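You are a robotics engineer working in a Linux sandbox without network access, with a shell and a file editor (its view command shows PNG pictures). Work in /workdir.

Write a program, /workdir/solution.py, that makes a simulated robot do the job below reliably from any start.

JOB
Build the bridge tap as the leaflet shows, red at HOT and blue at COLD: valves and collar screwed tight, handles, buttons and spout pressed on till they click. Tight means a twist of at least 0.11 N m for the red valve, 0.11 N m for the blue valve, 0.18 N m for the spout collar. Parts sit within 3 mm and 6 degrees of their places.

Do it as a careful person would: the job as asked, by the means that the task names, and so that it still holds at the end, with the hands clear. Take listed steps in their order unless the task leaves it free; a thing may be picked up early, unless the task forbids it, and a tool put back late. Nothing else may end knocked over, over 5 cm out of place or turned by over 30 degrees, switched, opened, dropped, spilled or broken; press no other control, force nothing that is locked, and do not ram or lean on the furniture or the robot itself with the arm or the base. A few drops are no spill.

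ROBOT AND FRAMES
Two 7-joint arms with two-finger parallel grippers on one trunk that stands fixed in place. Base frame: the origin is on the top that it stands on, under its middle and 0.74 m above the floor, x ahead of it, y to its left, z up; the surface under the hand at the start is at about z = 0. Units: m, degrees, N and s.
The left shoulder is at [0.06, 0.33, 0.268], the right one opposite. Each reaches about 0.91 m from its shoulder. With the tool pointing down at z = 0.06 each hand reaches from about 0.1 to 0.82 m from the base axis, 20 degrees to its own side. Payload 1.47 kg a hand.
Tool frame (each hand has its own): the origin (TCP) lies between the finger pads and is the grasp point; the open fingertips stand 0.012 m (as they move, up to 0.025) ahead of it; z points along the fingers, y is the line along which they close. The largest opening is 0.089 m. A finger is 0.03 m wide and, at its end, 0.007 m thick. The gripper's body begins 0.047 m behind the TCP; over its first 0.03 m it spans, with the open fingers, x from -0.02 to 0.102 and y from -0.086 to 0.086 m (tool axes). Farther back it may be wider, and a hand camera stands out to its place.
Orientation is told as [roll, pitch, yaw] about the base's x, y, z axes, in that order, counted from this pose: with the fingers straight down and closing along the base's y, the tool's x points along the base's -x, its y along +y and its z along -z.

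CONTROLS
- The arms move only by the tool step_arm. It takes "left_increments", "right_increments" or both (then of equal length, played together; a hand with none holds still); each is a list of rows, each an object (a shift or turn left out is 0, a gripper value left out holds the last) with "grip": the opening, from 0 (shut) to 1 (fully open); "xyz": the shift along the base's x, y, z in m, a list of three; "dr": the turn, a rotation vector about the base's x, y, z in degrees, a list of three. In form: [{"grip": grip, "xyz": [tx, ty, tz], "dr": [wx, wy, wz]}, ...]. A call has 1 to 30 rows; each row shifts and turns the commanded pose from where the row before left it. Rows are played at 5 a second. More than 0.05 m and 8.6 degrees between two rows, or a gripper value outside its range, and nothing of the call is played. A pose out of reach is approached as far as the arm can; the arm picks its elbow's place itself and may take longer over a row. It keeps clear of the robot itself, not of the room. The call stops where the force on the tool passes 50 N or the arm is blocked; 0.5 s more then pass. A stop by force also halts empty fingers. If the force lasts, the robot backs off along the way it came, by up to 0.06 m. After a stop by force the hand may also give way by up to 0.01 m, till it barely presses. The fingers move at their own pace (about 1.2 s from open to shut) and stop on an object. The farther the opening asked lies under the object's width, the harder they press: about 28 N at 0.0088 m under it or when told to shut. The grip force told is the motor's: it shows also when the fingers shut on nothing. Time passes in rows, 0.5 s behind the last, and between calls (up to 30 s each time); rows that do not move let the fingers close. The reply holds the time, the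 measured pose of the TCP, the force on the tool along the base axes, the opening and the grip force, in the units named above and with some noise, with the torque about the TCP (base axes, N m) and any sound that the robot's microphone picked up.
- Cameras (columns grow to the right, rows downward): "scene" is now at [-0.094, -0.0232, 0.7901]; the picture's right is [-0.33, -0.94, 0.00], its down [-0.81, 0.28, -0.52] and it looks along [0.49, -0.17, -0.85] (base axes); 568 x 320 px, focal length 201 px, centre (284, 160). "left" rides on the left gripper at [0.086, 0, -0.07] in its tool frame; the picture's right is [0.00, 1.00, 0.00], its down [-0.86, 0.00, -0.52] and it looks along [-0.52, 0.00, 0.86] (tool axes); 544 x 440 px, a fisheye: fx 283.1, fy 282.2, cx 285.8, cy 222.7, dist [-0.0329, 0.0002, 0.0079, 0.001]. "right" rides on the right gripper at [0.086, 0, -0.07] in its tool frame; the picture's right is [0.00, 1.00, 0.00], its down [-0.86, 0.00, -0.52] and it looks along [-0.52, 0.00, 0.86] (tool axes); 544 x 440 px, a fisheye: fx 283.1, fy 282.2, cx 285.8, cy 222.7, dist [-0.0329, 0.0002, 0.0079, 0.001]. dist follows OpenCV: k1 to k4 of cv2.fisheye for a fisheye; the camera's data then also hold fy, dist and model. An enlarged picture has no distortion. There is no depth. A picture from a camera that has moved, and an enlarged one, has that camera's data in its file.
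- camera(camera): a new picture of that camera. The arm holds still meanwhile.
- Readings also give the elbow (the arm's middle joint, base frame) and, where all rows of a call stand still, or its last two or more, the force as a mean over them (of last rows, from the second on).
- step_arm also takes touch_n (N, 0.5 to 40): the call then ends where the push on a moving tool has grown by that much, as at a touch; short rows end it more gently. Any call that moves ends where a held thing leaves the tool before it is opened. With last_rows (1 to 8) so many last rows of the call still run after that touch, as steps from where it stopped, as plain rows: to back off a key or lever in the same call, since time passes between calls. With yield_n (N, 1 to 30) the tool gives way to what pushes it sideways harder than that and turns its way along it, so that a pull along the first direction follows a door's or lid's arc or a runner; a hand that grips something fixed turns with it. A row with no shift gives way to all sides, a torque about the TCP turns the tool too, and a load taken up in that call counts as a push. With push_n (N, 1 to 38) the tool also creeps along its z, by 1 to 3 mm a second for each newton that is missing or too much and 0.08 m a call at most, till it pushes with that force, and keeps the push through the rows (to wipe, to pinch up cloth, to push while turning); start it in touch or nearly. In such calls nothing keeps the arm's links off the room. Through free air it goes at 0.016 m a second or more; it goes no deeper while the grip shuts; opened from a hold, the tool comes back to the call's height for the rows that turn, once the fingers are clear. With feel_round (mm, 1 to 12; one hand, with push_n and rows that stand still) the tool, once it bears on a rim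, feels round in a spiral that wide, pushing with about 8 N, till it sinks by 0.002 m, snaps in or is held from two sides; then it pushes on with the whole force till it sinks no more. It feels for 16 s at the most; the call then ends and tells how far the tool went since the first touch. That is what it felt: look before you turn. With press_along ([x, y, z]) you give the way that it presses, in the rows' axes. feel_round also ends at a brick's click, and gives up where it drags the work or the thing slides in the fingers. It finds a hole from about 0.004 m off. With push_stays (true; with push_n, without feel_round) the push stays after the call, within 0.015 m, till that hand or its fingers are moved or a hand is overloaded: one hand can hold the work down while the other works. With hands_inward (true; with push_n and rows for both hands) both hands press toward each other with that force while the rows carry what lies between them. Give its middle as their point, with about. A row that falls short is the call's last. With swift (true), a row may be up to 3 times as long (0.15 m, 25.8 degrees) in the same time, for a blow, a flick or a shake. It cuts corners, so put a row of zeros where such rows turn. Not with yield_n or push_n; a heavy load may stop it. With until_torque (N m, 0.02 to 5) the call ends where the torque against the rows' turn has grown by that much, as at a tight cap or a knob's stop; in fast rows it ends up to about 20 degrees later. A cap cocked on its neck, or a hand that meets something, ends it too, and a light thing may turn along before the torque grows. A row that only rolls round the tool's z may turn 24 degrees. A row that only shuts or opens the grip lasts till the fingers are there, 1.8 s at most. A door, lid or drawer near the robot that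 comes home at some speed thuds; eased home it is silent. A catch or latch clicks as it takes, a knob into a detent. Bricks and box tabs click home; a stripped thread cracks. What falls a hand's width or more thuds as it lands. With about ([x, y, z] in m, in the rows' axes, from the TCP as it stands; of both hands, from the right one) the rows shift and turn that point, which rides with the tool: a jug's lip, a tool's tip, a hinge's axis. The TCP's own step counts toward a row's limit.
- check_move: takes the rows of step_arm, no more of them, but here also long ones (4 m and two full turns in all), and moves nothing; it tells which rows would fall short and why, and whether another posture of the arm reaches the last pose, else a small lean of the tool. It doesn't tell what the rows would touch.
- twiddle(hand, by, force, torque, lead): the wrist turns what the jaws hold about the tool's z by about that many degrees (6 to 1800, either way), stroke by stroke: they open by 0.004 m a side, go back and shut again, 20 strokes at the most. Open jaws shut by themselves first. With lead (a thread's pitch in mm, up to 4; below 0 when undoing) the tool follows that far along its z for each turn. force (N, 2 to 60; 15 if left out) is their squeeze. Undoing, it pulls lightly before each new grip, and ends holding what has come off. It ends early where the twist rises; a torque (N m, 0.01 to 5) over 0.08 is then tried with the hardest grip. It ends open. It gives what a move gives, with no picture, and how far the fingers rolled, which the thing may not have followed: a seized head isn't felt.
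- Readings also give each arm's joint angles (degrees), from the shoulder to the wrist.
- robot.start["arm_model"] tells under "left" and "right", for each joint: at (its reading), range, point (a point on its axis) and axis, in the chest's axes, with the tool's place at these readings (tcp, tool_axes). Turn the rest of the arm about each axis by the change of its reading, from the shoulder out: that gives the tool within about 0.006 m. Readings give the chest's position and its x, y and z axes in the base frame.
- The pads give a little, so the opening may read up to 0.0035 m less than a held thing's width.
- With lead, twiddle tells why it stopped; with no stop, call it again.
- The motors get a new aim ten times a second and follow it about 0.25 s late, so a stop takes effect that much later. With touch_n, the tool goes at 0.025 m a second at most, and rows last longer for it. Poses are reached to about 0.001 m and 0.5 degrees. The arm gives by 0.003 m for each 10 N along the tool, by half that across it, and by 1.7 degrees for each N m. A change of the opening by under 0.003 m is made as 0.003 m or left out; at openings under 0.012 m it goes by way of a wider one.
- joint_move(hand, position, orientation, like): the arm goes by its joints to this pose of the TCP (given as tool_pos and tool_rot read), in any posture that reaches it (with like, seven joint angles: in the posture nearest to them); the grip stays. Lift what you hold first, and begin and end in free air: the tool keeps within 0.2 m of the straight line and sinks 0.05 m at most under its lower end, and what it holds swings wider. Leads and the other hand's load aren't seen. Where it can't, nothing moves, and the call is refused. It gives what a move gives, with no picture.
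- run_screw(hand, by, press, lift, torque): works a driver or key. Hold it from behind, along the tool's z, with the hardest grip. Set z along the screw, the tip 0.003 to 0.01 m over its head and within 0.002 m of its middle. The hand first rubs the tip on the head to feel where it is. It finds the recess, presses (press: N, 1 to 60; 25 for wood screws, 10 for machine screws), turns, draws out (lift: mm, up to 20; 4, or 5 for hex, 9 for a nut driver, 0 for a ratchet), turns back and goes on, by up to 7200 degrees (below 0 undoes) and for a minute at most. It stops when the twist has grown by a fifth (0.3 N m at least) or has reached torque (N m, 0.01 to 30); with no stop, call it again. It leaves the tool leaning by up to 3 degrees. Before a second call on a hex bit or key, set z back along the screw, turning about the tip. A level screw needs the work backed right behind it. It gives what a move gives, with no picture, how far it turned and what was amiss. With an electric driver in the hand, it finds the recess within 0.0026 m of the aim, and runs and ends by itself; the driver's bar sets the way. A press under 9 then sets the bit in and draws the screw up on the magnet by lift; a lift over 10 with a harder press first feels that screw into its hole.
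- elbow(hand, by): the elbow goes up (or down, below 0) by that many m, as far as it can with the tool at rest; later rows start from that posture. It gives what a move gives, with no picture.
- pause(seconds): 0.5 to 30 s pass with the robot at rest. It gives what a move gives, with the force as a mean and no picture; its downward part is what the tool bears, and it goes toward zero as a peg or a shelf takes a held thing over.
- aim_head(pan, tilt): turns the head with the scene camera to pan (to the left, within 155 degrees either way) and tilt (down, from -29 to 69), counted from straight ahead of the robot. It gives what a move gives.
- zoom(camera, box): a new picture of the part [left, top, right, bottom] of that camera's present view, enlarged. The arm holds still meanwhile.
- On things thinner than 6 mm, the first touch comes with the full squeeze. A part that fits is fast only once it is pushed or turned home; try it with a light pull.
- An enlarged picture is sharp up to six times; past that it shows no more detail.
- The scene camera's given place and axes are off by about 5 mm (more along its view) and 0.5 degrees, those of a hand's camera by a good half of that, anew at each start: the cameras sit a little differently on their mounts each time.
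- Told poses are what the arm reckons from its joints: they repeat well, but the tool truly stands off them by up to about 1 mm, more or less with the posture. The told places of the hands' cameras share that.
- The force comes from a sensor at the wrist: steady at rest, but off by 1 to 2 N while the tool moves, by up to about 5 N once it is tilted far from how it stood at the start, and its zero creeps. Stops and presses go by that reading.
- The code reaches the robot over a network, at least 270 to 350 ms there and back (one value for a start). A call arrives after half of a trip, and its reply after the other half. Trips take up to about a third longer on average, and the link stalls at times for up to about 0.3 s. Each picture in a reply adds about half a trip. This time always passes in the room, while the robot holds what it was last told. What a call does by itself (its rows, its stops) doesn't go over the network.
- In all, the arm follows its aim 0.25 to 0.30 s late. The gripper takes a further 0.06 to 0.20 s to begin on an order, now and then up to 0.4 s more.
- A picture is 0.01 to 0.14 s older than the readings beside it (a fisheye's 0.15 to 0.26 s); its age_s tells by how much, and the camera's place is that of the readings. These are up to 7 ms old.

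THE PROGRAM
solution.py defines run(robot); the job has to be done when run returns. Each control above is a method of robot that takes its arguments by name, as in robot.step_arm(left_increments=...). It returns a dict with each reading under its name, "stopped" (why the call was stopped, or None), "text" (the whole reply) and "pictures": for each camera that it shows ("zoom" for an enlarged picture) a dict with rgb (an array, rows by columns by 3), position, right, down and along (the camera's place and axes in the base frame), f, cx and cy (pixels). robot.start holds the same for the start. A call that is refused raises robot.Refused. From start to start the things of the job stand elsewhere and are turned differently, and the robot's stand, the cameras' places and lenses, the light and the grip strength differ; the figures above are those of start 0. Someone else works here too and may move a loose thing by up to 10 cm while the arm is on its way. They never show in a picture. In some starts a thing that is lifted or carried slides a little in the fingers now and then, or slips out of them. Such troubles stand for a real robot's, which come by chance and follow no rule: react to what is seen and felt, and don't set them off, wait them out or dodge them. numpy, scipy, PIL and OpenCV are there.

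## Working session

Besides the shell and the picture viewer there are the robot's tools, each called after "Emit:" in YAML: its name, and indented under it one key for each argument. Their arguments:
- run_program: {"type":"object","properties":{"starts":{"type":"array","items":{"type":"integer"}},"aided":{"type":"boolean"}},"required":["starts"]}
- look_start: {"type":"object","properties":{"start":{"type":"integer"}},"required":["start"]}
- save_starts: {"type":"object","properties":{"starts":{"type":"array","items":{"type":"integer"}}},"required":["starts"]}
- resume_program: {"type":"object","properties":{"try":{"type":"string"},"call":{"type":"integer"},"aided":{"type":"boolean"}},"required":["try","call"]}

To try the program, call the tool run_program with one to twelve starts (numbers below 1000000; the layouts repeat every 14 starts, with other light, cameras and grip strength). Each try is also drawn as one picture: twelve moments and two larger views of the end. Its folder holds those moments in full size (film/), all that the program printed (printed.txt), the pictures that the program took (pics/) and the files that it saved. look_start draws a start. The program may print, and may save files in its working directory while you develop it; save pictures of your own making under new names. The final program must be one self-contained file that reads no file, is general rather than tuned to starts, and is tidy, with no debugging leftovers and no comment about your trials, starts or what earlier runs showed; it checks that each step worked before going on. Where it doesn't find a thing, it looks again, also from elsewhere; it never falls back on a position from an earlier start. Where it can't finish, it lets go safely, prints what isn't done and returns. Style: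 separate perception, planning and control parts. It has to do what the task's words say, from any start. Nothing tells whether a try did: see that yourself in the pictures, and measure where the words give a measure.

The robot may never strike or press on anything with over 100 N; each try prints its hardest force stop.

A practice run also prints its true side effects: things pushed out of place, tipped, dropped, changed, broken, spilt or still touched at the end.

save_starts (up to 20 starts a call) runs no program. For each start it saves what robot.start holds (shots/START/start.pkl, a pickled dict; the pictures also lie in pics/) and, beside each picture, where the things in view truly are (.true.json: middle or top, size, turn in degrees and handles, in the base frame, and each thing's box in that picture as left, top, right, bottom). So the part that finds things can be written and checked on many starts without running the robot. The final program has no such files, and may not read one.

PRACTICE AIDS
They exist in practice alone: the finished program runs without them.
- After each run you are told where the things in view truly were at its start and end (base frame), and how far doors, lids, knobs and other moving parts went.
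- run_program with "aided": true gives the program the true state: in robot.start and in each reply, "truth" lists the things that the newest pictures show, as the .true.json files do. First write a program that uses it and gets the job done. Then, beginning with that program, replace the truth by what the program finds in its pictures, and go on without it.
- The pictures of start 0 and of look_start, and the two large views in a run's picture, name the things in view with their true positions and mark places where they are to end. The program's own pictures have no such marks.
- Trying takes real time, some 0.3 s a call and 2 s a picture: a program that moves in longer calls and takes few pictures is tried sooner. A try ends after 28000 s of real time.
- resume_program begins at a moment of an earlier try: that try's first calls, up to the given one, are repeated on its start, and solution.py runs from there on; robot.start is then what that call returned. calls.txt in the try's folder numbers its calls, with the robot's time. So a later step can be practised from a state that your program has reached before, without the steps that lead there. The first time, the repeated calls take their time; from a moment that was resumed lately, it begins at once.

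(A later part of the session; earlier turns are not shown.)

```bash
cd /workdir && cat src/h_control.py
```

```text
# ======================================================================
# CONTROL
# ======================================================================

FULL_GAP = 0.0888
SIDEWAYS_GIVE = np.array([0.0002, 0.0002, 0.0])


def camera_pose(picture):
    return pose(picture["position"], axes_from(picture["along"], picture["right"]))


class Link:
    """The line to the robot; it keeps the newest readings and counts the clicks that are heard."""

    def __init__(self, robot):
        self.robot, self.readings, self.clicks = robot, dict(robot.start), 0
        self.hands = [Hand(self, side) for side in HANDS]

    def call(self, name, **arguments):
        try:
            reply = getattr(self.robot, name)(**arguments)
        except self.robot.Refused as refusal:
            raise Refusal(f"{name} was refused: {refusal}") from None
        self.readings.update(reply)
        self.clicks += any(sound in str(reply.get("heard")) for sound in ("snap", "click"))
        return reply


class Hand:
    """One arm with its gripper and its camera.

    target is the pose that the tool was last told, and load the thing that it holds, placed in the tool frame.
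    """

    def __init__(self, link, side):
        self.link, self.side, self.load = link, side, None
        start = link.robot.start
        self.arm = Arm(start["arm_model"][side], pose(start["chest position"], np.transpose(start["chest axes"])))
        self.lens = start["pictures"][side]
        self.told_mount = inverse(self.tool) @ camera_pose(self.lens)
        self.mount, self.target = self.told_mount, self.tool

    def reading(self, name):
        return np.array(self.link.readings[f"{self.side}_{name}"], float)

    @property
    def tool(self):
        turn = Rotation.from_euler("xyz", self.reading("tool_rot"), degrees=True)
        return pose(self.reading("tool_pos"), turn.as_matrix() @ TOOL_DOWN)

    @property
    def joints(self):
        return self.reading("joint angles")

    @property
    def gap(self):
        return float(self.reading("finger_gap"))

    @property
    def force(self):
        return self.reading("contact_force")

    @property
    def other(self):
        return next(hand for hand in self.link.hands if hand is not self)

    @property
    def spheres(self):
        return self.arm.spheres(self.joints, self.gap)

    @property
    def held(self):
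        """The thing in the fingers, placed in the base frame."""
        return Thing(self.load.kind, self.tool @ self.load.place)

    @property
    def empty(self):
        return self.gap < 0.008

    def checked(self, reply, may_stop=False):
        """Whether a move was stopped; it is trouble if it may not be, or if the load is lost."""
        if self.load and (self.empty or "left the tool" in (reply["stopped"] or "")):
            raise Trouble(f"the {self.load.kind.name} slipped out of the fingers")
        if reply["stopped"] and not may_stop:
            raise Trouble(f"the {self.side} arm was stopped: {reply['stopped']}")
        return bool(reply["stopped"])

    def play(self, rows, **options):
        """Plays rows; true if one of the options ended them."""
        return self.checked(self.link.call("step_arm", **{f"{self.side}_increments": rows}, **options), bool(options))

    def move(self, step, count=1, rest=0, **options):
        """Moves the tool by a step, as nudged takes it, in so many rows and then rests for some more."""
        row = {"xyz": (step[:3] / count).tolist(), "dr": np.degrees(step[3:] / count).tolist()}
        way = nudged(self.target, np.outer(np.linspace(0, 1, 400), step))
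        self.target = way[-1]
        stopped = self.play([row] * count + [{}] * rest, **options)
        if stopped:
            self.target = way[np.linalg.norm((way - self.tool) * (0.1, 0.1, 0.1, 1), axis=(1, 2)).argmin()]
        return stopped

    def glide(self, goal, stride=0.02, **options):
        """Moves the tool straight to a pose."""
        lag = difference(self.target, self.tool)
        if np.linalg.norm(lag[:3]) > 0.005 or np.linalg.norm(lag[3:]) > np.radians(4):
            self.target = self.tool
        step = difference(goal, self.target)
        count = max(np.linalg.norm(step[:3]) / stride, np.degrees(np.linalg.norm(step[3:])) / 8)
        return self.move(step, int(np.clip(np.ceil(count), 1, 28)), **options)

    def creep(self, goal):
        """Moves the tool gently to a pose, where nothing should be in its way."""
        if self.glide(goal, 0.005, touch_n=7):
            raise Trouble(f"the {self.side} hand met something")

    def shift(self, shift):
        self.move(np.r_[shift, 0, 0, 0], rest=2)

    def relieve(self):
        """Takes the strain off the tool, by telling it to be where it is."""
        if np.linalg.norm((self.tool - self.target)[:3, 3]) > 0.0012:
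            self.shift((self.tool - self.target)[:3, 3])

    def lower(self, depth):
        """Lowers the tool gently and gives way sideways where its load rubs; true if it got that far."""
        zero, floor = self.force, self.tool[2, 3] - depth
        self.glide(raised(self.target, floor - OVERSHOOT - self.target[2, 3]), 0.003, touch_n=3)
        for _ in range(9):
            force = self.force - zero
            if self.tool[2, 3] < floor + 0.0012:
                break
            self.shift(force * SIDEWAYS_GIVE - UP * np.clip((7 - force[2]) * 0.0004, -0.001, 0.0018))
        return self.tool[2, 3] < floor + 0.002

    def grip(self, gap):
        self.play([{"grip": float(np.clip(gap / FULL_GAP, 0, 1))}])

    def swing(self, posture):
        """Goes by the joints to a posture; false if the arm took quite another one."""
        goal = self.arm.tool([posture])[0]
        with warnings.catch_warnings():
            warnings.simplefilter("ignore")
            turn = Rotation.from_matrix(goal[:3, :3] @ TOOL_DOWN).as_euler("xyz", degrees=True)
        reply = self.link.call("joint_move", hand=self.side, position=goal[:3, 3].tolist(),
                               orientation=turn.tolist(), like=[float(q) for q in posture])
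        self.target = goal
        self.checked(reply)
        return np.linalg.norm(self.spheres - self.arm.spheres(posture, self.gap), axis=1).max() < 0.07

    def follow(self, route, hop):
        """Follows a route in hops so short that the joints go straight; false if the arm strayed from it."""
        postures = [posture for a, b in zip(route, route[1:])
                    for posture in np.linspace(a, b, 2 + int(np.abs(b - a) @ JOINT_SWEEP / hop))[1:]]
        followed = all(self.swing(posture) for posture in postures)
        self.play([{}])
        return followed

    def press(self, zero):
        """Presses down harder and harder till something clicks; true if it did."""
        clicks, top = self.link.clicks, self.tool[2, 3]
        for _ in range(18):
            force = self.force - zero
            if self.link.clicks > clicks or np.linalg.norm(force) > 43 or self.tool[2, 3] < top - 0.007:
                break
            self.shift(force * SIDEWAYS_GIVE * 0.7 - UP * (0.003 if force[2] < 10 else 0.0015))
        self.relieve()
        return self.link.clicks > clicks

    def turn(self, degrees, pitch, pace, **options):
        """Turns the tool clockwise about the vertical, following a thread; gives how far it went."""
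        count, before = int(np.ceil(abs(degrees) / pace)), heading(self.tool[:3, 0])
        self.move(np.array([0, 0, -pitch * degrees / 360, 0, 0, -np.radians(degrees)]), count, 2 * (count == 1), **options)
        return degrees / 2 + wrap(before - heading(self.tool[:3, 0]) - degrees / 2)

    def pixel_of(self, point):
        """Where a point is in the fisheye picture."""
        x, y, z = apply(inverse(self.tool @ self.mount), point)
        off = np.arctan2(np.hypot(x, y), z)
        bent = off * (1 + sum(k * off ** (2 * n + 2) for n, k in enumerate(self.lens["dist"])))
        return np.array([self.lens["cx"], self.lens["cy"]]) + self.lens["f"] * bent * unit([x, y])

    def picture(self, centre, half):
        """An enlarged picture of a square of the fisheye picture."""
        centre = np.clip(centre, half, np.array(self.lens["rgb"].shape[1::-1]) - half)
        box = [int(v) for v in np.r_[centre - half, centre + half]]
        return self.link.call("zoom", camera=self.side, box=box)["pictures"]["zoom"]

    def zoom(self, centre, half):
        picture = self.picture(centre, half)
        tool, own = camera_pose(picture) @ inverse(self.told_mount), self.spheres
        own = own[np.linalg.norm(own[:, :3] - apply(tool, (0, 0, 0.01)), axis=1) > 0.04 + 0.3 * self.gap]
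        return View(picture, tool @ self.mount, np.vstack([own, self.other.spheres]),
                    [(fingers_shape(self.gap), tool)])

    def framing(self, point, radius):
        """The middle and half size of the square that shows what is within a radius of a point."""
        distance = np.linalg.norm(point - (self.tool @ self.mount)[:3, 3])
        return self.pixel_of(point), np.clip(self.lens["f"] * np.arctan(radius / distance), 40, 170)

    def look(self, point, radius):
        return self.zoom(*self.framing(point, radius))

    def look_about(self):
        """A view of most of what the camera can see."""
        centre, half = np.array([self.lens["cx"], self.lens["cy"]]), 0.35 * self.lens["f"]
        return stitched([self.zoom(centre + 0.97 * half * np.array(corner), half)
                         for corner in itertools.product((-1, 1), (-1, 1))])

    def calibrate(self):
        """Finds where the camera truly sits, from the look of the fingers; true if they were made out."""
        shots = []
        for gap in (FULL_GAP, 0.04, 0.016):
            self.grip(gap)
            self.play([{}])
            shots.append((self.picture(*self.framing(apply(self.tool, (0, 0, 0.005)), 0.03 + gap / 2)), self.gap))
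        mount, share = true_mount(self.told_mount, shots)
        if share > 0.7:
            self.mount = mount
        return share > 0.7
```

```bash
cd /workdir && cat src/i_crew.py src/g_grasp.py src/g_look.py
```

```text
class Crew:
    """Moves the two arms through the world, one at a time while the other waits, and looks at things."""

    def __init__(self, robot):
        self.link, self.rng = Link(robot), np.random.default_rng(0)
        self.hands, scene = self.link.hands, robot.start["pictures"]["scene"]
        view = View(scene, camera_pose(scene), np.vstack([hand.spheres for hand in self.hands]))
        table = find_table(view, np.array([hand.arm.shoulder for hand in self.hands]))
        self.world, self.calibrated, self.hints = World(table), set(), []
        self.cells = table.cells(0.035)
        self.interest = np.exp(-(np.linalg.norm(self.cells - table.place[:3, 3] / 2, axis=1) / 0.7) ** 2)
        self.berths = {hand: plan_berth(self.space(hand, FULL_GAP, hand.other.spheres), hand.joints, table,
                                        self.cells, self.interest ** 4) for hand in self.hands}

    def space(self, hand, gap, other=None, load=None, without=None):
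        """The free space of a hand; unless its spheres are given, the other arm is taken to be at its berth."""
        other = hand.other.arm.spheres(self.berths[hand.other], hand.other.gap) if other is None else other
        return Space(hand.arm, other, self.world.blocks(without), gap, load, -1.0 if self.world.leaflet else 0.27)

    def travel(self, hand, posture):
        load = cover_of(*hand.load.screen) if hand.load else None
        for hop in (0.9, 0.5, 0.3, 0.2):
            route = self.space(hand, hand.gap, hand.other.spheres, load).route(hand.joints, posture, self.rng)
            with contextlib.suppress(Refusal):
                if route is not None and hand.follow(route, hop):
                    return
        raise Trouble(f"the {hand.side} arm found no way")

    def parked(self, hand):
        return np.linalg.norm(hand.spheres - hand.arm.spheres(self.berths[hand], hand.gap), axis=1).max() < 0.07

    def park(self, hand):
        if not self.parked(hand):
            self.travel(hand, self.berths[hand])

    def send(self, hand, posture, gap=None):
        """Gets the other arm out of the way, sets the fingers and takes an arm to a posture."""
        self.park(hand.other)
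        if gap is not None and gap < hand.gap:
            hand.grip(gap)
        self.travel(hand, posture)
        if gap is not None and gap > hand.gap + 0.002:
            hand.grip(gap)

    def go_looking(self, hands, eyes, cells, interest):
        """Takes one of the hands to where it sees most of interest; gives it and the cells in sight."""
        screens, options = Obstacles(blocks_of(self.world.fixed) + MAST.blocks), []
        for hand in hands:
            gain, posture, seen = best_lookout(self.space(hand, LOOKING_GAP), hand.joints, screens, eyes, cells, interest)
            options.append((gain * (0.9 if self.parked(hand) else 1), hand, posture, seen))
        gain, hand, posture, seen = max(options, key=lambda option: option[0])
        if gain == 0:
            return None, None
        self.send(hand, posture, LOOKING_GAP)
        if hand not in self.calibrated and hand.calibrate():
            self.calibrated.add(hand)
        return hand, seen

    def look_wide(self, hands, height):
        """A view of the part of the table that has been seen least, or None."""
        hand, seen = self.go_looking(hands, self.world.table.cells(0.14) + UP * height, self.cells, self.interest)
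        if hand is None:
            return None
        self.interest = self.interest * np.where(seen, 0.1, 1)
        self.interest /= self.interest.max()
        return hand.look_about()

    def inspect(self, point):
        """Looks at the table around a point from near by; gives the loose things that are seen there."""
        foot, turn = point * (1, 1, 0), self.rng.uniform(0, 60)
        ring = [level(turn + 60 * k) for k in range(6)]
        cells = np.array([foot] + [foot + radius * way for radius in (0.02, 0.045, 0.09) for way in ring])
        interest = np.repeat((4.0, 1.5, 0.7, 0.3), (1, 6, 6, 6))
        for height, radius in ((0.29, 0.06), (0.4, 0.15)):
            eyes = np.array([point + radius * way + UP * height for way in ring])
            hand, seen = self.go_looking(self.hands, eyes, cells, interest)
            if hand is not None and seen[0]:
                return self.world.update(hand.look(point, 0.14))
        return []

    def survey(self):
        """Finds the tap, the leaflet and as many of the other things as can be found."""
        world, views = self.world, []
        for count in range(8):
            view = self.look_wide([self.hands[count]] if count < 2 else self.hands, 0.5)
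            if view is not None and world.learn_ground(view):
                views.append(view)
            if world.tap is None and count >= 1:
                world.find_fixtures(views[-4:])
            while world.tap and views:
                world.update(views.pop(0))
            if world.tap and (count >= 3 or not world.missing()):
                break
        if world.tap is None:
            raise Trouble("the tap with its labels was not found")
        if not world.known(SPOUT):
            with contextlib.suppress(Trouble):
                self.locate(SPOUT, looks=3)

    def wonder_about(self, point):
        """Makes the next search go to the surroundings of a point first."""
        self.hints = [point * (1, 1, 0)]
        self.interest = 0.05 + np.exp(-(np.linalg.norm(self.cells - point * (1, 1, 0), axis=1) / 0.2) ** 2)

    def locate(self, kind, choice=0, looks=14):
        """A loose thing of a kind, freshly seen from near by."""
        world, checked = self.world, []
        for count in range(looks):
            known = world.known(kind)
            hints = self.hints + [thing.middle for thing in world.loose if thing.kind is kind.bed or thing.trust < 1]
            hints = [hint for hint in hints if all(apart(hint, point) > 0.05 for point in checked)]
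            if known:
                thing = known[choice % len(known) if known[-1].trust > 1 else 0]
                found = [new for new in self.inspect(thing.middle) if new.kind is kind]
                if found:
                    self.hints = []
                    return max(found, key=lambda new: new.trust - 4 * apart(new.middle, thing.middle))
                self.wonder_about(thing.middle)
                thing.trust -= 1
                if thing.trust < -0.5:
                    world.forget(thing)
            elif hints and count % 3 != 1:
                checked.append(hints[0])
                self.inspect(hints[0])
            else:
                view = self.look_wide(self.hands, 0.5 if count < 5 else 0.36)
                if count >= 4:
                    world.fallen.add(kind)
                if view is not None:
                    world.update(view)
        raise Trouble(f"the {kind.name} was not found")


HOVER = 0.05
OVERSHOOT = 0.0015


@functools.lru_cache(maxsize=None)
def grasps_of(kind, hold, fine):
    """Tool poses in a part's frame, their costs, and for each the number of its direction."""
    tip, line, found = fingertip(hold.width), hold.line, []
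    anchors = line[12::12] if hold is BY_PIPE else line.mean(0, keepdims=True)
    depths = (2.5, 4, 6, 8.5, 12, 16) if fine else (4, 6, 8.5, 12, 16, 22)
    across = (0,) if hold is BY_BALLS else range(-15, 16, 3) if fine else (0, -6, 6, -11, 11)
    offsets = np.array([(x * MM, 0, depth * MM - tip) for depth in depths for x in across])
    frames = hold.frames or about_axis(*range(0, 360, 6 if fine else 20))
    for way, (frame, tilt) in enumerate(itertools.product(frames, range(-165, 181, 15))):
        axes = frame @ TOOL_DOWN @ spin((0, 1, 0), tilt)
        places = (anchors[:, None] + offsets @ axes.T).reshape(-1, 3)
        x, y, z = np.moveaxis((line - places[:, None]) @ axes, 2, 0)
        on = (np.abs(x) < 0.0135) & (np.abs(y) < hold.width / 2 + 0.001) & (z < tip - 0.002) & (z > tip - 0.036)
        count = np.maximum(on.sum(1), 1)
        edge = np.maximum((z * on).sum(1) / count - tip + 0.008, 0) + 0.3 * np.abs((x * on).sum(1)) / count
        costs = 1 - np.minimum(count, 24) / min(len(line), 24) + 60 * edge + 2 * np.tile(offsets[:, 2] + tip, len(anchors))
        poses = np.tile(pose(axes=axes), (len(places), 1, 1))
        poses[:, :3, 3] = places
        good = on.sum(1) >= hold.cover
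        found.append((poses[good], costs[good], np.full(good.sum(), way)))
    return [np.concatenate(column) for column in zip(*found)]


def backed(tool, distance=HOVER):
    """The pose from which the open hand comes to a grasp, and to which it withdraws."""
    return shifted(tool, distance * unit(UP - tool[:3, 2]))


def pickable(thing, hold, fine):
    """The grasps of a thing that come from above, with their costs and directions."""
    grasps, costs, ways = grasps_of(thing.kind, hold, fine)
    tools = thing.place @ grasps
    slopes = np.abs(tools[:, 2, :3])
    lowest = tools[:, 2, 3] - slopes @ (0.012, hold.width / 2 + 0.008, fingertip(hold.width))
    good = (tools[:, 2, 2] < -0.45) & (slopes[:, 1] < (0.75 if fine and thing.place[2, 2] < 0.7 else 0.3)) & (lowest > 0)
    return grasps[good], (costs + 2.5 * (1 + tools[:, 2, 2]) + 4 * slopes[:, 1])[good], ways[good]


def tightness(space, tools):
    """The cost of how near the gripper comes to things at these grasps and on its way to them and away."""
    costs = np.zeros(len(tools))
    for away in (lambda T: T, lambda T: backed(T, HOVER / 3), backed, lambda T: raised(T, HOVER / 2)):
        free = np.isfinite(costs)
        if free.any():
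            room = space.hand_clearance(np.array([away(T) for T in tools[free]]))
            costs[free] += np.where(room > 0, 200 * np.maximum(0.004 - room, 0), np.inf)
    return costs


def pick_chain(tool):
    return [backed(tool), tool, raised(tool, HOVER)]


def place_chain(tool, rise):
    return [raised(tool, rise), raised(tool, rise / 2), tool, backed(tool)]


@dataclass
class Transfer:
    """A way to take a thing and put it elsewhere: the grasp, the posture to begin from, the opening and the goals."""
    cost: float = np.inf
    hold: Hold = None
    grasp: np.ndarray = None
    posture: np.ndarray = None
    gap: float = 0.0
    goals: np.ndarray = None


def lean_costs(goals, grasps):
    """For each goal and grasp, the cost of holding the tool other than pointing down; it may not point up."""
    slope = goals[:, 2, :3] @ grasps[:, :3, 2].T
    return np.where(slope < 0.1, 1 + slope, np.inf)


def plan_placing(space, now, grasp, goals, rise):
    """Of the goals for a held part, the best one, the posture above it and the cost."""
    leans = lean_costs(goals, grasp[None])[:, 0]
    goals = goals[leans < leans.min() + 0.02]
    goals = goals[space.hand_clearance(goals @ grasp) > 0] if len(goals) else goals
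    for batch in (goals[k::1 + len(goals) // 10] for k in range(min(len(goals), 1 + len(goals) // 10))):
        postures, costs = space.postures([place_chain(T @ grasp, rise) for T in batch], now)
        if np.isfinite(costs).any():
            return batch[costs.argmin()], postures[costs.argmin()], costs.min()
    return None, None, np.inf


def plan_transfer(space, laden, now, thing, hold, goals, rise, fine):
    """A good way for an arm to take a thing to one of some poses; laden is its free space once it has the thing."""
    best, tried = Transfer(), 0
    grasps, costs, ways = pickable(thing, hold, fine)
    if len(grasps) == 0 or len(goals) == 0:
        return best
    costs = costs + lean_costs(goals, grasps).min(0)
    costs[~space.within_reach(thing.place @ grasps)] = np.inf
    lowest = {way: costs[ways == way].min() for way in np.unique(ways[np.isfinite(costs)])}
    queue = sorted(lowest, key=lowest.get)
    for batch in (queue[k:k + 18] for k in range(0, len(queue), 18)):
        if lowest[batch[0]] + 1 > best.cost or tried >= 12:
            break
        index = np.flatnonzero(np.isin(ways, batch))
        costs[index] += tightness(space, thing.place @ grasps[index])
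        index = index[np.argsort(costs[index])][:np.isfinite(costs[index]).sum()]
        leaders = index[np.unique(ways[index], return_index=True)[1]]
        postures, efforts = space.postures([pick_chain(thing.place @ grasps[i]) for i in leaders], now)
        for k in np.argsort(costs[leaders] + efforts)[:np.isfinite(efforts).sum()]:
            if costs[leaders[k]] + efforts[k] + 0.6 > best.cost or tried >= (3 if best.hold else 12):
                break
            fitting = (i for i in index[ways[index] == ways[leaders[k]]]
                       if laden.hand_clearance(goals[lean_costs(goals, grasps[[i]])[:, 0].argsort()[:24]] @ grasps[i]).max() > 0)
            i = next(fitting, None)
            if i is not None:
                tried += 1
                total = costs[i] + efforts[k] + plan_placing(laden, postures[k], grasps[i], goals, rise)[2]
                if total < best.cost:
                    best = Transfer(total, hold, grasps[i], postures[k], space.gap, goals)
    return best


def alike(kind, T):
    """The poses in which a part does as well as in this one."""
    return np.array([T @ turned(UP, turn) for turn in range(0, 360, kind.period if kind.period > 60 else 20)])


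def free_spots(table, obstacles, near, feet, avoid, count=5):
    """Places on the table with room around them: close to a point, far from the robot's feet, not at one to avoid."""
    cells = table.cells(0.02)
    cells = cells[(table.inside(cells) > 0.1) & (np.linalg.norm(cells - avoid, axis=1) > 0.03)]
    room = obstacles.clearance(np.c_[cells + UP * 0.02, np.zeros(len(cells))], 0.09)
    cramped = np.maximum(0.28 - cdist(cells[:, :2], feet[:, :2]), 0).sum(1)
    costs, spots = np.linalg.norm(cells - near, axis=1) + 4 * (0.09 - room) + 2 * cramped, []
    costs[room < 0.045] = np.inf
    while len(spots) < count and np.isfinite(costs).any():
        spots.append(cells[costs.argmin()])
        costs[np.linalg.norm(cells - spots[-1], axis=1) < 0.1] = np.inf
    return spots


def put_downs(kind, spots):
    """Sets of poses in which a part may be let go on the table at these spots, the most useful first."""
    lying = [(90, roll) for roll in range(30 if kind.period else 0, 360, kind.period or 20)]
    if kind is SPOUT:
        options = [kind.falls]
    elif kind is HANDLE:
        options = [kind.rests, [(50, roll) for roll in range(45, 360, 90)], kind.falls]
    else:
        options = [kind.rests, lying, kind.falls[1:]] if kind.falls else [lying]
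    for option in options:
        axes = [spin(UP, turn) @ spin((0, 1, 0), tilt) @ spin(UP, roll)
                for tilt, roll in option for turn in range(0, 360, 45)]
        yield np.array([settled(kind.shape, pose(spot - R @ kind.shape.middle, R), 0.0005) for spot in spots for R in axes])


def plan_strokes(space, now, grips):
    """For turning a part by the last joint from one of these grips: the cost, the posture to begin from and the stroke."""
    postures, costs = space.postures([[raised(T, HOVER), T] for T in grips], now, steady=True)
    for stroke in (240, 120, 60):
        for i in np.argsort(costs)[:np.isfinite(costs).sum()]:
            low = space.arm.solve(grips[i], postures[[i]])[0][0]
            sweep = np.outer(np.linspace(-stroke / 2, stroke / 2, stroke // 10 + 1), np.eye(7)[6]) * space.arm.roll
            if abs(low[6]) + stroke / 2 < 152 and space.clearance(np.vstack([low + sweep, postures[[i]] + sweep[0]])).min() > 0:
                return costs[i] + 240 / stroke, postures[i] + sweep[0], stroke
    return np.inf, None, 0


LOOKING_GAP = 0.016
MOUNT = pose((0.086, 0, -0.07), axes_from((-0.5172, 0, 0.8559), (0, 1, 0)))


def in_sight(camera, spheres, obstacles, cells):
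    """Which points just above the table a hand's camera would see from a pose."""
    eye, local = camera[:3, 3], apply(inverse(camera), cells)
    seen = (np.abs(local[:, :2]).max(1) < 0.85 * local[:, 2]) & ~blocked(eye, cells, spheres + (0, 0, 0, 0.008))
    share = np.array([0.02, 0.04, 0.06, 0.08, 0.1, 0.15, 0.21])[:, None, None] / eye[2]
    along = np.pad(cells[seen] * (1 - share) + eye * share, ((0, 0), (0, 0), (0, 1)), constant_values=0.006)
    seen[seen] = (obstacles.clearance(along, 0.001) > 0).all(0)
    return seen


def best_lookout(space, now, screens, eyes, cells, interest):
    """The posture, with the camera at one of the eyes, that shows most of interest: its gain, itself, the cells seen."""
    best = (0.0, None, None)
    eyes = eyes[np.linalg.norm(eyes - space.arm.shoulder, axis=1) < 0.75]
    if len(eyes) == 0:
        return best
    cameras = np.array([pose(eye, axes_from(-UP, level(turn))) for eye in eyes for turn in range(0, 360, 45)])
    tools = cameras @ inverse(MOUNT)
    free = (space.hand_clearance(tools) > 0.01) & space.within_reach(tools)
    cameras, tools = cameras[free], tools[free]
    gains = np.array([interest @ in_sight(camera, np.vstack([gripper, space.other]), screens, cells)
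                      for camera, gripper in zip(cameras, carried(space.hand[space.bulky[len(space.arm.link):]], tools))])
    for batch in np.array_split(np.argsort(-gains), 1 + len(gains) // 24):
        if len(batch) == 0 or gains[batch[0]] * 0.85 <= best[0]:
            break
        for camera, posture, cost in zip(cameras[batch], *space.postures(tools[batch, None], now)):
            if np.isfinite(cost):
                seen = in_sight(camera, np.vstack([space.arm.spheres(posture, space.gap), space.other]), screens, cells)
                best = max(best, (interest @ seen / (1 + 0.1 * cost), posture, seen), key=lambda found: found[0])
    return best


def plan_berth(space, now, table, cells, weights):
    """A posture in which an arm waits, as little as can be in the way of work at these points of the table."""
    postures = space.arm.poised(np.arange(-165, 170, 5)).reshape(-1, 7)
    turns = np.linspace(space.arm.poised([space.arm.bearing(now)])[0], postures * np.eye(7)[0] + POISED[0], 12)
    room = np.minimum(space.clearance(turns.reshape(-1, 7)).reshape(12, -1).min(0), space.clearance(postures) - 0.015)
    spheres = place_cover(space.arm.frames(postures), space.arm.cover, space.arm.link)[:, space.arm.link >= 3]
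    nearness = [np.exp(-cdist(cells[:, :2], arm[:, :2]).min(1) / 0.12) @ weights / weights.sum() for arm in spheres]
    outside = np.maximum(-0.15 - table.inside(space.arm.tool(postures)[:, :3, 3]), 0)
    return postures[(nearness + 0.2 * outside + 0.0002 * np.abs(postures[:, 0]) + (room < 0.005)).argmin()]
```

```bash
cd /workdir && cat src/d_zworld.py src/d_zfind.py
```

```text
def share_seen(view, thing, others):
    """How much of the side that a thing turns to a view is in sight."""
    points, _, areas = shown(view, *thing.screen, 7)
    index = unhidden(view, apply(thing.place, points), [other.screen for other in others if other is not thing])
    return areas[index].sum() / max(areas.sum(), 1e-9)


def overlap(a, b):
    """Whether two things cannot both be where they are thought to be."""
    return any(one.kind.shape.holds(apply(inverse(one.place) @ two.place, two.kind.shape.skin[0][::7]), 0).mean() > 0.2
               for one, two in ((a, b), (b, a)) if one.kind is not two.kind.bed)


def in_fingers(view, thing, tool):
    """A part moved to where a view shows it between the fingers, and the share of its edges that agree."""
    shape, T, (x, y, z) = thing.kind.shape, thing.place, tool[:3, :3].T
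    pads = pose(apply(tool, (0, 0, fingertip(thing.kind.holds[0].width) - 0.01)))
    slides = np.array(list(itertools.product(range(-6, 7), range(-8, 9), range(-5, 6)))) * (0.0015, 0.0015, 0.06)
    poses = nudged(pads, np.c_[slides[:, :2] @ (x, z), np.outer(slides[:, 2], y)]) @ inverse(pads) @ T
    unlikely = np.linalg.norm(slides * (6, 6, 0.25), axis=1)
    trace = Trace(view, shape, T)
    if len(trace) < 20:
        return thing, 0.0
    T = best_supported([trace], poses, 0.0006, unlikely * len(trace))
    turns = [y * 3, x * 0.7, z * 0.7] + [T[:3, 2] * 10] * (thing.kind.period == 60)
    for reaches in ((0.002, 0.0012), (0.0012, 0.0008, 0.0005)):
        place = freed(T, (x * 0.002, y * 0.0005, z * 0.002), turns, apply(inverse(T), pads[:3, 3]))
        T, share = fit([Trace(view, shape, T)], *place, reaches)
    return Thing(thing.kind, T), share


class World:
    """What is known of the table and of the things on it.

    loose holds the blocks and the parts that lie about, mounted the parts on the tap by their seats,
    and fallen the kinds that may not be standing as they were set out.
    """

    def __init__(self, table):
        self.table, self.tap, self.leaflet, self.hot = table, None, None, 0
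        self.loose, self.mounted, self.fallen = [], {}, set()

    @property
    def built(self):
        return [self.tap, *self.mounted.values()] if self.tap else []

    @property
    def fixed(self):
        return self.built + ([self.leaflet] if self.leaflet else [])

    @property
    def things(self):
        return self.fixed + self.loose

    def blocks(self, without=None):
        likely = [thing for thing in self.loose if thing.trust > 0.3 or thing.kind is SPOUT]
        return self.table.blocks() + blocks_of(thing for thing in self.fixed + likely if thing is not without)

    def needed(self, kind):
        """How many things of a kind are not on the tap yet."""
        return kind.count - sum(seat.kind is kind for seat in self.mounted)

    def known(self, kind):
        """The loose things of a kind, the most trusted first."""
        return sorted((thing for thing in self.loose if thing.kind is kind), key=lambda thing: -thing.trust)

    def missing(self):
        return [kind for kind in BLOCKS + PARTS if len(self.known(kind)) < self.needed(kind)]

    def forget(self, thing):
        self.loose = [other for other in self.loose if other is not thing]

    def seat_pose(self, seat, height):
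        """The pose of a part on its seat, turned as on the leaflet, with its foot at a height."""
        return self.tap.place @ pose((0, seat.side * self.hot * PILLAR_SPACING, height), spin(UP, 180))

    def learn_ground(self, view):
        """Tells a view the tone of the table; false if it shows too little of it."""
        cells = self.table.cells(np.clip(view.eye[2] / 30, 0.005, 0.02))
        cells = cells[view.sees(view.project(cells))]
        cells = cells[::1 + len(cells) // 1000]
        cells = cells[unhidden(view, cells, [thing.screen for thing in self.things])]
        if len(cells) >= 15:
            view.ground = view.commonest_tone(view.project(cells))
        return view.ground is not None

    def find_fixtures(self, views):
        """Looks for the tap and the leaflet in several views at once."""
        evidences, found = [Evidence(view, self.table) for view in views], []

        def merit(thing):
            ratings = [rate(evidence, thing) for evidence in evidences]
            return sum(rating.merit for rating in ratings if rating.seen > 0.3 and rating.edges > 0.35)

        for kind, slacks in ((TAP, (0.012,)), (LEAFLET, (0.04, 0.012))):
            guesses = sightings(evidences, kind, kind.rests, self.table, [])[:4]
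            things = [refined(views, sharpened(evidences, guess), found, slacks) for _, guess in guesses]
            best = max(things, key=merit, default=None)
            if best is None or merit(best) <= 0:
                return
            found.append(best)
            for evidence in evidences:
                evidence.add(best)
        (self.tap, self.hot), self.leaflet = with_labels(views, found[0]), found[1]

    def update(self, view):
        """Takes in what a view shows of the loose things; gives those that it bears out."""
        if not self.learn_ground(view):
            return []
        evidence, kept, guesses = Evidence(view, self.table, self.fixed), [], []
        for thing in self.loose:
            seen = share_seen(view, thing, self.things)
            if seen > 0.75:
                guesses.append(thing)
            elif seen < 0.3 or not 0 < rate(evidence, thing).colour < 0.3:
                kept.append(thing)
        for thing in kept:
            if thing.trust > 1 or thing.kind in BLOCKS:
                evidence.add(thing)
        won = []
        for kinds in (BLOCKS, PARTS):
            found = [(np.inf, thing) for thing in guesses if thing.kind in kinds]
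            for kind in (kind for kind in kinds if self.needed(kind)):
                rests = kind.rests + (kind.falls if kind in self.fallen else ())
                found += sightings([evidence], kind, rests, self.table, evidence.things)
            won += winners(evidence, found)
        won = [new for new in won if not any(old.trust > new.trust and overlap(old, new) for old in kept)]
        faint = [old for old in guesses if old.trust > 0.6 and rate(evidence, old).news > 0.25]
        kept += [Thing(old.kind, old.place, old.trust - 0.6) for old in faint]
        self.loose = won + [old for old in kept if not any(overlap(old, new) for new in won)]
        return won

    def align(self, view, seat, screens=()):
        """Moves the tap, and what is on it, to where a close view of a seat shows it.

        Gives by how much higher it seems in this view, and the share of its edges that agree.
        """
        frame, screens = self.seat_pose(seat, seat.mouth), [thing.screen for thing in self.things] + list(screens)
        traces = [Trace(view, *thing.screen, screens, frame, 400 if thing is self.tap else 150) for thing in self.built]
        traces = [trace for trace in traces if len(trace)]
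        count, fits = sum(map(len, traces)), []
        if count < 25:
            return 0.0, 0.0
        for height in (-2, 0, 2):
            steps = np.array(list(itertools.product(range(-5, 6), range(-5, 6), [height], [0], [0], [0]))) * MM
            T = best_supported(traces, nudged(frame, steps), 0.0006, 10 * np.linalg.norm(steps, axis=1) * count)
            for reaches in ((0.002, 0.0012, 0.0008), (0.0008, 0.0005), (0.0005, 0.0004)):
                T, share = fit(traces, *freed(T, np.diag((0.004, 0.004, 0.0015)), np.diag((0.2, 0.2, 0.07))), reaches)
            sharp = sum(trace.support(T, 0.0002).sum() for trace in traces) / count
            fits.append((sharp - 10 * np.linalg.norm((T - frame)[:3, 3]), share, T))
        _, share, T = max(fits, key=lambda found: found[0])
        if share <= 0.4:
            return 0.0, share
        pivot, step = pose(frame[:3, 3]), difference(T, frame)
        motion = nudged(pivot, step * (1, 1, 0, 0, 0, 1)) @ inverse(pivot)
        for thing in self.built:
            thing.place = motion @ thing.place
        return step[2], share

    def on_seat(self, view, seat, rise):
        """The part as a close view shows it on its seat, upright or askew; None if it is not seen there."""
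        leans = [np.radians(lean) * level(way) for lean in (9, 18, 27) for way in range(0, 360, 30)]
        thing, support = self.best_on_seat(view, seat, rise, [np.zeros(3)])
        bare = self.bareness(view, seat, rise)
        if max(support, bare) < 0.5:
            askew, better = self.best_on_seat(view, seat, rise, leans)
            if better > max(support + 0.1, 0.42):
                thing, support = askew, better
        return thing if support > max(bare, 0.3) else None

    def bareness(self, view, seat, rise):
        """How well a view bears out the edges of the tap that a part on its seat would hide."""
        screens = [(thing.kind.shape, raised(thing.place, rise)) for thing in self.built]
        place, support = self.seat_pose(seat, seat.rest + rise), []
        for screen in screens:
            trace = Trace(view, *screen, screens, place, most=2000)
            trace.keep(seat.kind.shape.hides(trace.points, apply(inverse(place), view.eye)))
            support += list(trace.support(place, 0.0006)) if len(trace) else []
        return np.mean(support) if len(support) >= 10 else 0.0

    def best_on_seat(self, view, seat, rise, leans):
        shape, period, screens = seat.kind.shape, seat.kind.period, [thing.screen for thing in self.built]
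        mouth, best = self.seat_pose(seat, seat.mouth + rise), (0.0, self.seat_pose(seat, seat.rest))
        turns = range(0, period, 15) if period < 360 else range(-45, 46, 15)
        slides = np.arange(-3, 4) * MM
        twists = np.radians(np.arange(-6, 7, 6 if period < 360 else 2) if period else [0])
        depths = np.arange(seat.mouth - seat.home, -0.004, -0.006)
        for lean, turn, depth in itertools.product(leans, turns or [0], depths):
            T = nudged(mouth, np.r_[0, 0, 0, lean]) @ pose(-UP * depth, spin(UP, turn))
            trace = Trace(view, shape, T, screens, most=150)
            if len(trace) >= 10:
                poses = nudged(T, np.array([np.outer(step, T[:3, 2]).ravel() for step in itertools.product(slides, twists)]))
                support = trace.support(poses, 0.0006).mean(1)
                best = max(best, (support.max(), poses[support.argmax()]), key=lambda found: found[0])
        T, slack = best[1], 1 if len(leans) == 1 else 4
        for _ in range(2):
            trace = Trace(view, shape, T, screens)
            place = freed(T, np.diag((0.0003 * slack, 0.0003 * slack, 0.002)),
                          [(slack, 0, 0), (0, slack, 0)] + [UP * 3] * (period > 0))
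            T = fit([trace], *place, (0.0015, 0.001, 0.0006))[0]
        return Thing(seat.kind, raised(T, -rise)), float(trace.support(T, 0.0006).mean()) if len(trace) else 0.0


def grown(mask, pixels):
    return cv2.dilate(mask, np.ones((2 * int(pixels + 0.5) + 1,) * 2, np.uint8)) > 0


class Evidence:
    """What a view shows of each colour that neither the table nor the things known so far account for."""

    def __init__(self, view, table, things=()):
        self.view, self.things, self.explained = view, [], view.likeness[..., 0].copy()
        top = Shape([Prism(rectangle(*np.outer(table.half - 0.015, (-1, 1)).ravel() / MM), -1, 0)], 1)
        self.open = ~view.blind & (silhouette(view, top, table.place) > 0)
        self.open[[0, -1]] = self.open[:, [0, -1]] = False
        for shape, place in view.screens:
            self.open &= ~grown(silhouette(view, shape, place), 0.001 * view.scale(place[:3, 3]))
        self.gains = (view.likeness - self.explained[..., None]) * self.open[..., None]
        for thing in things:
            self.add(thing)

    def add(self, thing):
        """Accounts for a thing. Others may stand before its wooden parts, or be hidden behind it."""
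        view, shape = self.view, thing.kind.shape
        for colour in shape.colours:
            mask = silhouette(view, shape, thing.place, colour=colour)
            at = np.nonzero(grown(mask, (0.0015 + 0.015 * shape.radius) * view.scale(thing.middle)) & self.open)
            likeness = view.likeness[at]
            own = np.sqrt(likeness[:, COLOURS.index(colour)]) if colour == "wood" else 1
            self.explained[at] = np.maximum(self.explained[at], own)
            self.gains[at] = np.maximum(likeness - self.explained[at][:, None], 0)
        self.things.append(thing)

    def gain(self, points, colours, shifts=np.zeros(3)):
        """How much better these colours would explain the picture at these points, moved by each of the shifts."""
        view = self.view
        lens = view.camera[:3, :3] @ np.array([[view.f, 0, 0], [0, view.f, 0], [*(view.centre + 0.5), 1]])
        a, b = np.float32((points - view.eye) @ lens), np.float32(shifts @ lens)[..., None, :]
        depth = np.maximum(a[..., 2] + b[..., 2], 0.005)
        column, row = (np.clip((a[..., k] + b[..., k]) / depth, 0, view.size[k] - 1).astype(np.int32) for k in (0, 1))
        return self.gains.ravel()[(row * view.size[0] + column) * len(COLOURS) + colours]

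    def near(self, points, kind):
        """Which points appear close to unexplained pixels of a kind's main colour."""
        view, colour = self.view, np.bincount(kind.shape.skin[2]).argmax()
        step = 1 + int(0.0015 * view.f / view.eye[2])
        blur = 1 + int(kind.shape.radius * view.f / view.eye[2] / step)
        news = cv2.blur(np.maximum(self.gains[::step, ::step, colour], 0), (blur, blur))
        pixels = view.project(points)
        return view.shows(pixels) & (view.read(news, np.minimum(pixels / step, np.array(news.shape[::-1]) - 1)) > 0.08)


def floor_under(points, kind, upright, things):
    """The height at which a thing of a kind would rest at each of these points."""
    floor = np.zeros(len(points))
    for thing in things:
        top = thing.kind.shape.pieces[0]
        if top.colour == "wood" and kind.holds:
            over = top.holds(apply(inverse(thing.place), points * (1, 1, 0) + UP * top.high / 2), 0)
            floor[over] = thing.kind.hole[2] if upright and kind.bed is thing.kind else top.high
    return floor


def settled(shape, T, floor):
    """A pose moved up or down till the shape rests at a height."""
    return raised(T, floor - (shape.cloud @ T[2, :3]).min() - T[2, 3])


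def shown(view, shape, T, stride):
    """The surface samples of a shape that face a view, their colours, and the areas that they present to it."""
    points, normals, colours, area = shape.skin
    points, eye = points[::stride], apply(inverse(T), view.eye)
    nearness = np.linalg.norm(eye - shape.middle) / np.linalg.norm(eye - points, axis=1)
    areas = (unit(eye - points) * normals[::stride]).sum(1) * nearness ** 2 * area * stride
    index = np.flatnonzero(areas > 0)
    index = index[~shape.hides(points[index], eye)]
    return points[index], colours[::stride][index], areas[index]


def spacing_of(kind):
    """How closely the table is searched for a kind of thing."""
    return float(np.clip(kind.shape.radius / 12, 0.004, 0.02))


def sharpened(evidences, thing):
    """A thing slid and turned a little, to where it explains most."""
    shape, T = thing.kind.shape, thing.place
    pivot, swings = pose(shape.middle), (0, -1, 1, -2, 2) if abs(T[2, 2]) < 0.7 or thing.kind.period else (0,)
    steps = np.array(list(itertools.product(range(-2, 3), range(-2, 3), [0], [0], [0], swings)), float)
    steps[:, 5] *= 1.5 / shape.radius
    for size in (0.7, 0.35, 0.18):
        poses, gains = nudged(T @ pivot, steps * size * spacing_of(thing.kind)) @ inverse(pivot), 0
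        for evidence in evidences:
            points, colours, areas = shown(evidence.view, shape, T, 1)
            gains = gains + evidence.gain(apply(poses, points), colours) @ areas
        T = poses[gains.argmax()]
    return Thing(thing.kind, T)


def holes_for(kind, things):
    """The places where a thing of a kind can stand in one of these things."""
    holes = [apply(thing.place @ turned(UP, turn), thing.kind.hole)
             for thing in things if thing.kind is kind.bed for turn in (0, 180)]
    return np.reshape(holes, (-1, 3))


def sightings(evidences, kind, rests, table, bases):
    """Rough poses at which a thing of a kind would explain much, each with the area that it would."""
    points, normals, colours, area = kind.shape.skin
    spacing, found = spacing_of(kind), []
    grid = table.cells(spacing)
    for tilt, roll in rests:
        rest = spin((0, 1, 0), tilt) @ spin(UP, roll)
        rest = settled(kind.shape, pose(-rest @ kind.shape.middle * (tilt != 0), rest), 0)
        cells = grid + UP * floor_under(grid, kind, False, bases)[:, None]
        if kind.bed and tilt == 0:
            cells = np.vstack([holes_for(kind, bases), cells[:0 if kind is SPOUT else None]])
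        middles = cells + UP * apply(rest, kind.shape.middle)[2]
        cells = cells[np.any([evidence.near(middles, kind) for evidence in evidences], axis=0)]
        period, turn = 360 if tilt % 180 else kind.period, np.degrees(1.3 * spacing / kind.shape.radius) + 5
        poses = [turned(UP, yaw) @ rest for yaw in np.linspace(0, period, max(1, round(period / turn)), endpoint=False)]
        some = np.flatnonzero(normals @ rest[2, :3] > -0.4)[::9]
        gains, whole = np.zeros((2, len(poses), len(cells)))
        for evidence in evidences:
            sight = np.float32(unit(evidence.view.eye - cells) * area * 9)
            for k, T in enumerate(poses):
                facing = np.maximum(sight @ np.float32(T[:3, :3] @ normals[some].T), 0)
                gains[k] += (evidence.gain(apply(T, points[some]), colours[some], cells) * facing).sum(1)
                whole[k] = np.maximum(whole[k], facing.sum(1))
        gains[gains < (0.1 if usual(Thing(kind, rest)) else 0.3) * whole] = 0
        for _ in range(8):
            if gains.max(initial=0) > 0:
                k, cell = np.unravel_index(gains.argmax(), gains.shape)
                found.append((gains[k, cell], Thing(kind, shifted(poses[k], cells[cell]))))
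                gains[:, np.linalg.norm(cells - cells[cell], axis=1) < min(0.6 * kind.shape.radius, 0.05)] = 0
    return sorted(found, key=lambda sighting: -sighting[0])


def resting(thing, T, floor):
    """The place function for a thing that rests at a height and may slide, turn and rock."""
    kind, axis = thing.kind, T[:3, 2]
    lying = abs(axis[2]) < 0.7
    turns = [UP * np.degrees(0.003 / kind.shape.radius)] if lying or kind.period else []
    if lying and kind is not SPOUT:
        turns += [unit(np.cross(UP, axis)) * 4] + [axis * 15] * (kind.period > 0)
    elif kind.bed and not lying:
        turns += [(1.5, 0, 0), (0, 1.5, 0)]
    place, count = freed(T, np.eye(3)[:2] * 0.003, turns, kind.shape.middle)
    return (lambda numbers: settled(kind.shape, place(numbers), floor)), count


def refined(views, thing, others, slacks=()):
    """A thing moved from a rough pose to where its edges are in the views, after a search as wide as each slack."""
    shape, T, screens = thing.kind.shape, thing.place, [other.screen for other in others]
    floor = floor_under(T[None, :3, 3], thing.kind, T[2, 2] > 0.7, others)[0]
    for slack in slacks:
        offsets = np.linspace(-slack, slack, 11)
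        steps = np.array(list(itertools.product(offsets, offsets, [0], [0], [0], offsets / shape.radius)))
        T = best_supported([Trace(view, shape, T, screens, most=100) for view in views], nudged(T, steps), slack / 8)
    for reaches in ((0.004, 0.003, 0.002), (0.002, 0.0012, 0.0008)):
        traces = [Trace(view, shape, T, screens, most=150) for view in views]
        T = fit(traces, *resting(thing, T, floor), reaches)[0]
    return Thing(thing.kind, T)


def propped(thing, others):
    """Whether a thing can stay as it is: the spout stands only in a hole of its block."""
    misses = np.linalg.norm(holes_for(thing.kind, others) - thing.place[:3, 3], axis=1)
    return thing.kind is not SPOUT or thing.place[2, 2] < 0.7 or misses.min(initial=1) < 0.01


@dataclass
class Rating:
    """How a view bears out a thing.

    seen is the share of it in sight, colour and edges tell how well these agree, clear is the share
    of its surroundings that is accounted for, and news the share of it that nothing else explains.
    """
    seen: float = 0.0
    colour: float = 0.0
    edges: float = 0.0
    clear: float = 0.0
    news: float = 0.0
    area: float = 0.0

    @property
    def good(self):
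        return (self.seen > 0.4 and self.edges > 0.38 and self.news > 0.12
                and (self.colour > 0.5 or self.colour > 0.35 and self.edges > 0.55))

    @property
    def sure(self):
        return self.good and self.seen > 0.85 and self.clear > 0.75 and self.edges > 0.45

    @property
    def merit(self):
        return self.news * self.area * self.edges ** 2 * self.clear


def rate(evidence, thing):
    view, screens = evidence.view, [other.screen for other in evidence.things]
    points, colours, areas = shown(view, *thing.screen, 3)
    index, trace = unhidden(view, apply(thing.place, points), screens), Trace(view, *thing.screen, screens, most=150)
    if len(index) == 0 or len(trace) < 10:
        return Rating()
    points, colours, weights = apply(thing.place, points[index]), colours[index], areas[index]
    likeness = view.read(view.likeness, view.project(points))[np.arange(len(index)), colours]
    rim, normals = trace.drawn(thing.place)
    halo = np.vstack([rim + normals * side * 0.003 * trace.scale for side in (-1, 1)])
    mask = silhouette(view, *thing.screen)
    inside = [view.read(mask, halo + off * 0.002 * trace.scale) for off in np.vstack([np.eye(2), -np.eye(2)])]
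    halo = halo[~np.any(inside, axis=0) & view.read(evidence.open, halo)]
    return Rating(weights.sum() / areas.sum(), weights @ likeness / weights.sum(),
                  trace.support(thing.place, 0.0006).mean(),
                  np.mean(view.read(evidence.explained, halo) > 0.25) if len(halo) else 1.0,
                  weights @ evidence.gain(points, colours) / weights.sum(), weights.sum())


def usual(thing):
    """Whether a thing rests as it was set out, and not as it may after a fall."""
    return thing.place[2, 2] > 0.7 or not thing.kind.falls


def winners(evidence, guesses):
    """Lets rough guesses compete for the unexplained pixels; gives those that hold."""
    queue, won = [(0.8 * gain, thing, None) for gain, thing in guesses], []
    while queue:
        _, thing, rivals = queue.pop(max(range(len(queue)), key=lambda k: queue[k][0]))
        if rivals is None:
            points, colours, areas = shown(evidence.view, *thing.screen, 7)
            if evidence.gain(apply(thing.place, points), colours) @ areas <= 0.1 * areas.sum():
                continue
            thing = refined([evidence.view], sharpened([evidence], thing), evidence.things)
        rating = rate(evidence, thing) if propped(thing, evidence.things) else Rating()
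        if rating.good and rivals == len(won):
            thing.trust = rating.sure + rating.seen * rating.edges * rating.clear
            evidence.add(thing)
            won.append(thing)
        elif rating.good:
            queue.append((rating.merit * (1 if usual(thing) else 0.7), thing, len(won)))
    return won


def with_labels(views, tap):
    """The tap turned so that its labels are on its -x side, and the sign of y on the side marked HOT."""
    spots = np.stack(np.meshgrid(np.linspace(-0.046, -0.032, 6), np.linspace(-0.018, 0.018, 12), 0.03), -1).reshape(-1, 3)
    readings = []
    for T, hot in itertools.product((tap.place, tap.place @ turned(UP, 180)), (1, -1)):
        score = 0.0
        for view, (side, colour) in itertools.product(views, ((hot, "red"), (-hot, "blue"))):
            points = apply(T, spots + (0, 0.09 * side, 0))
            pixels = view.project(points[unhidden(view, points, [tap.screen])])
            score += view.read(view.likeness, pixels)[:, COLOURS.index(colour)].sum() / len(spots)
        readings.append((score, T, hot))
    second, best = sorted(readings, key=lambda reading: reading[0])[-2:]
    return (Thing(TAP, best[1]), best[2]) if best[0] > 0.25 + 2 * second[0] else (None, 0)
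```

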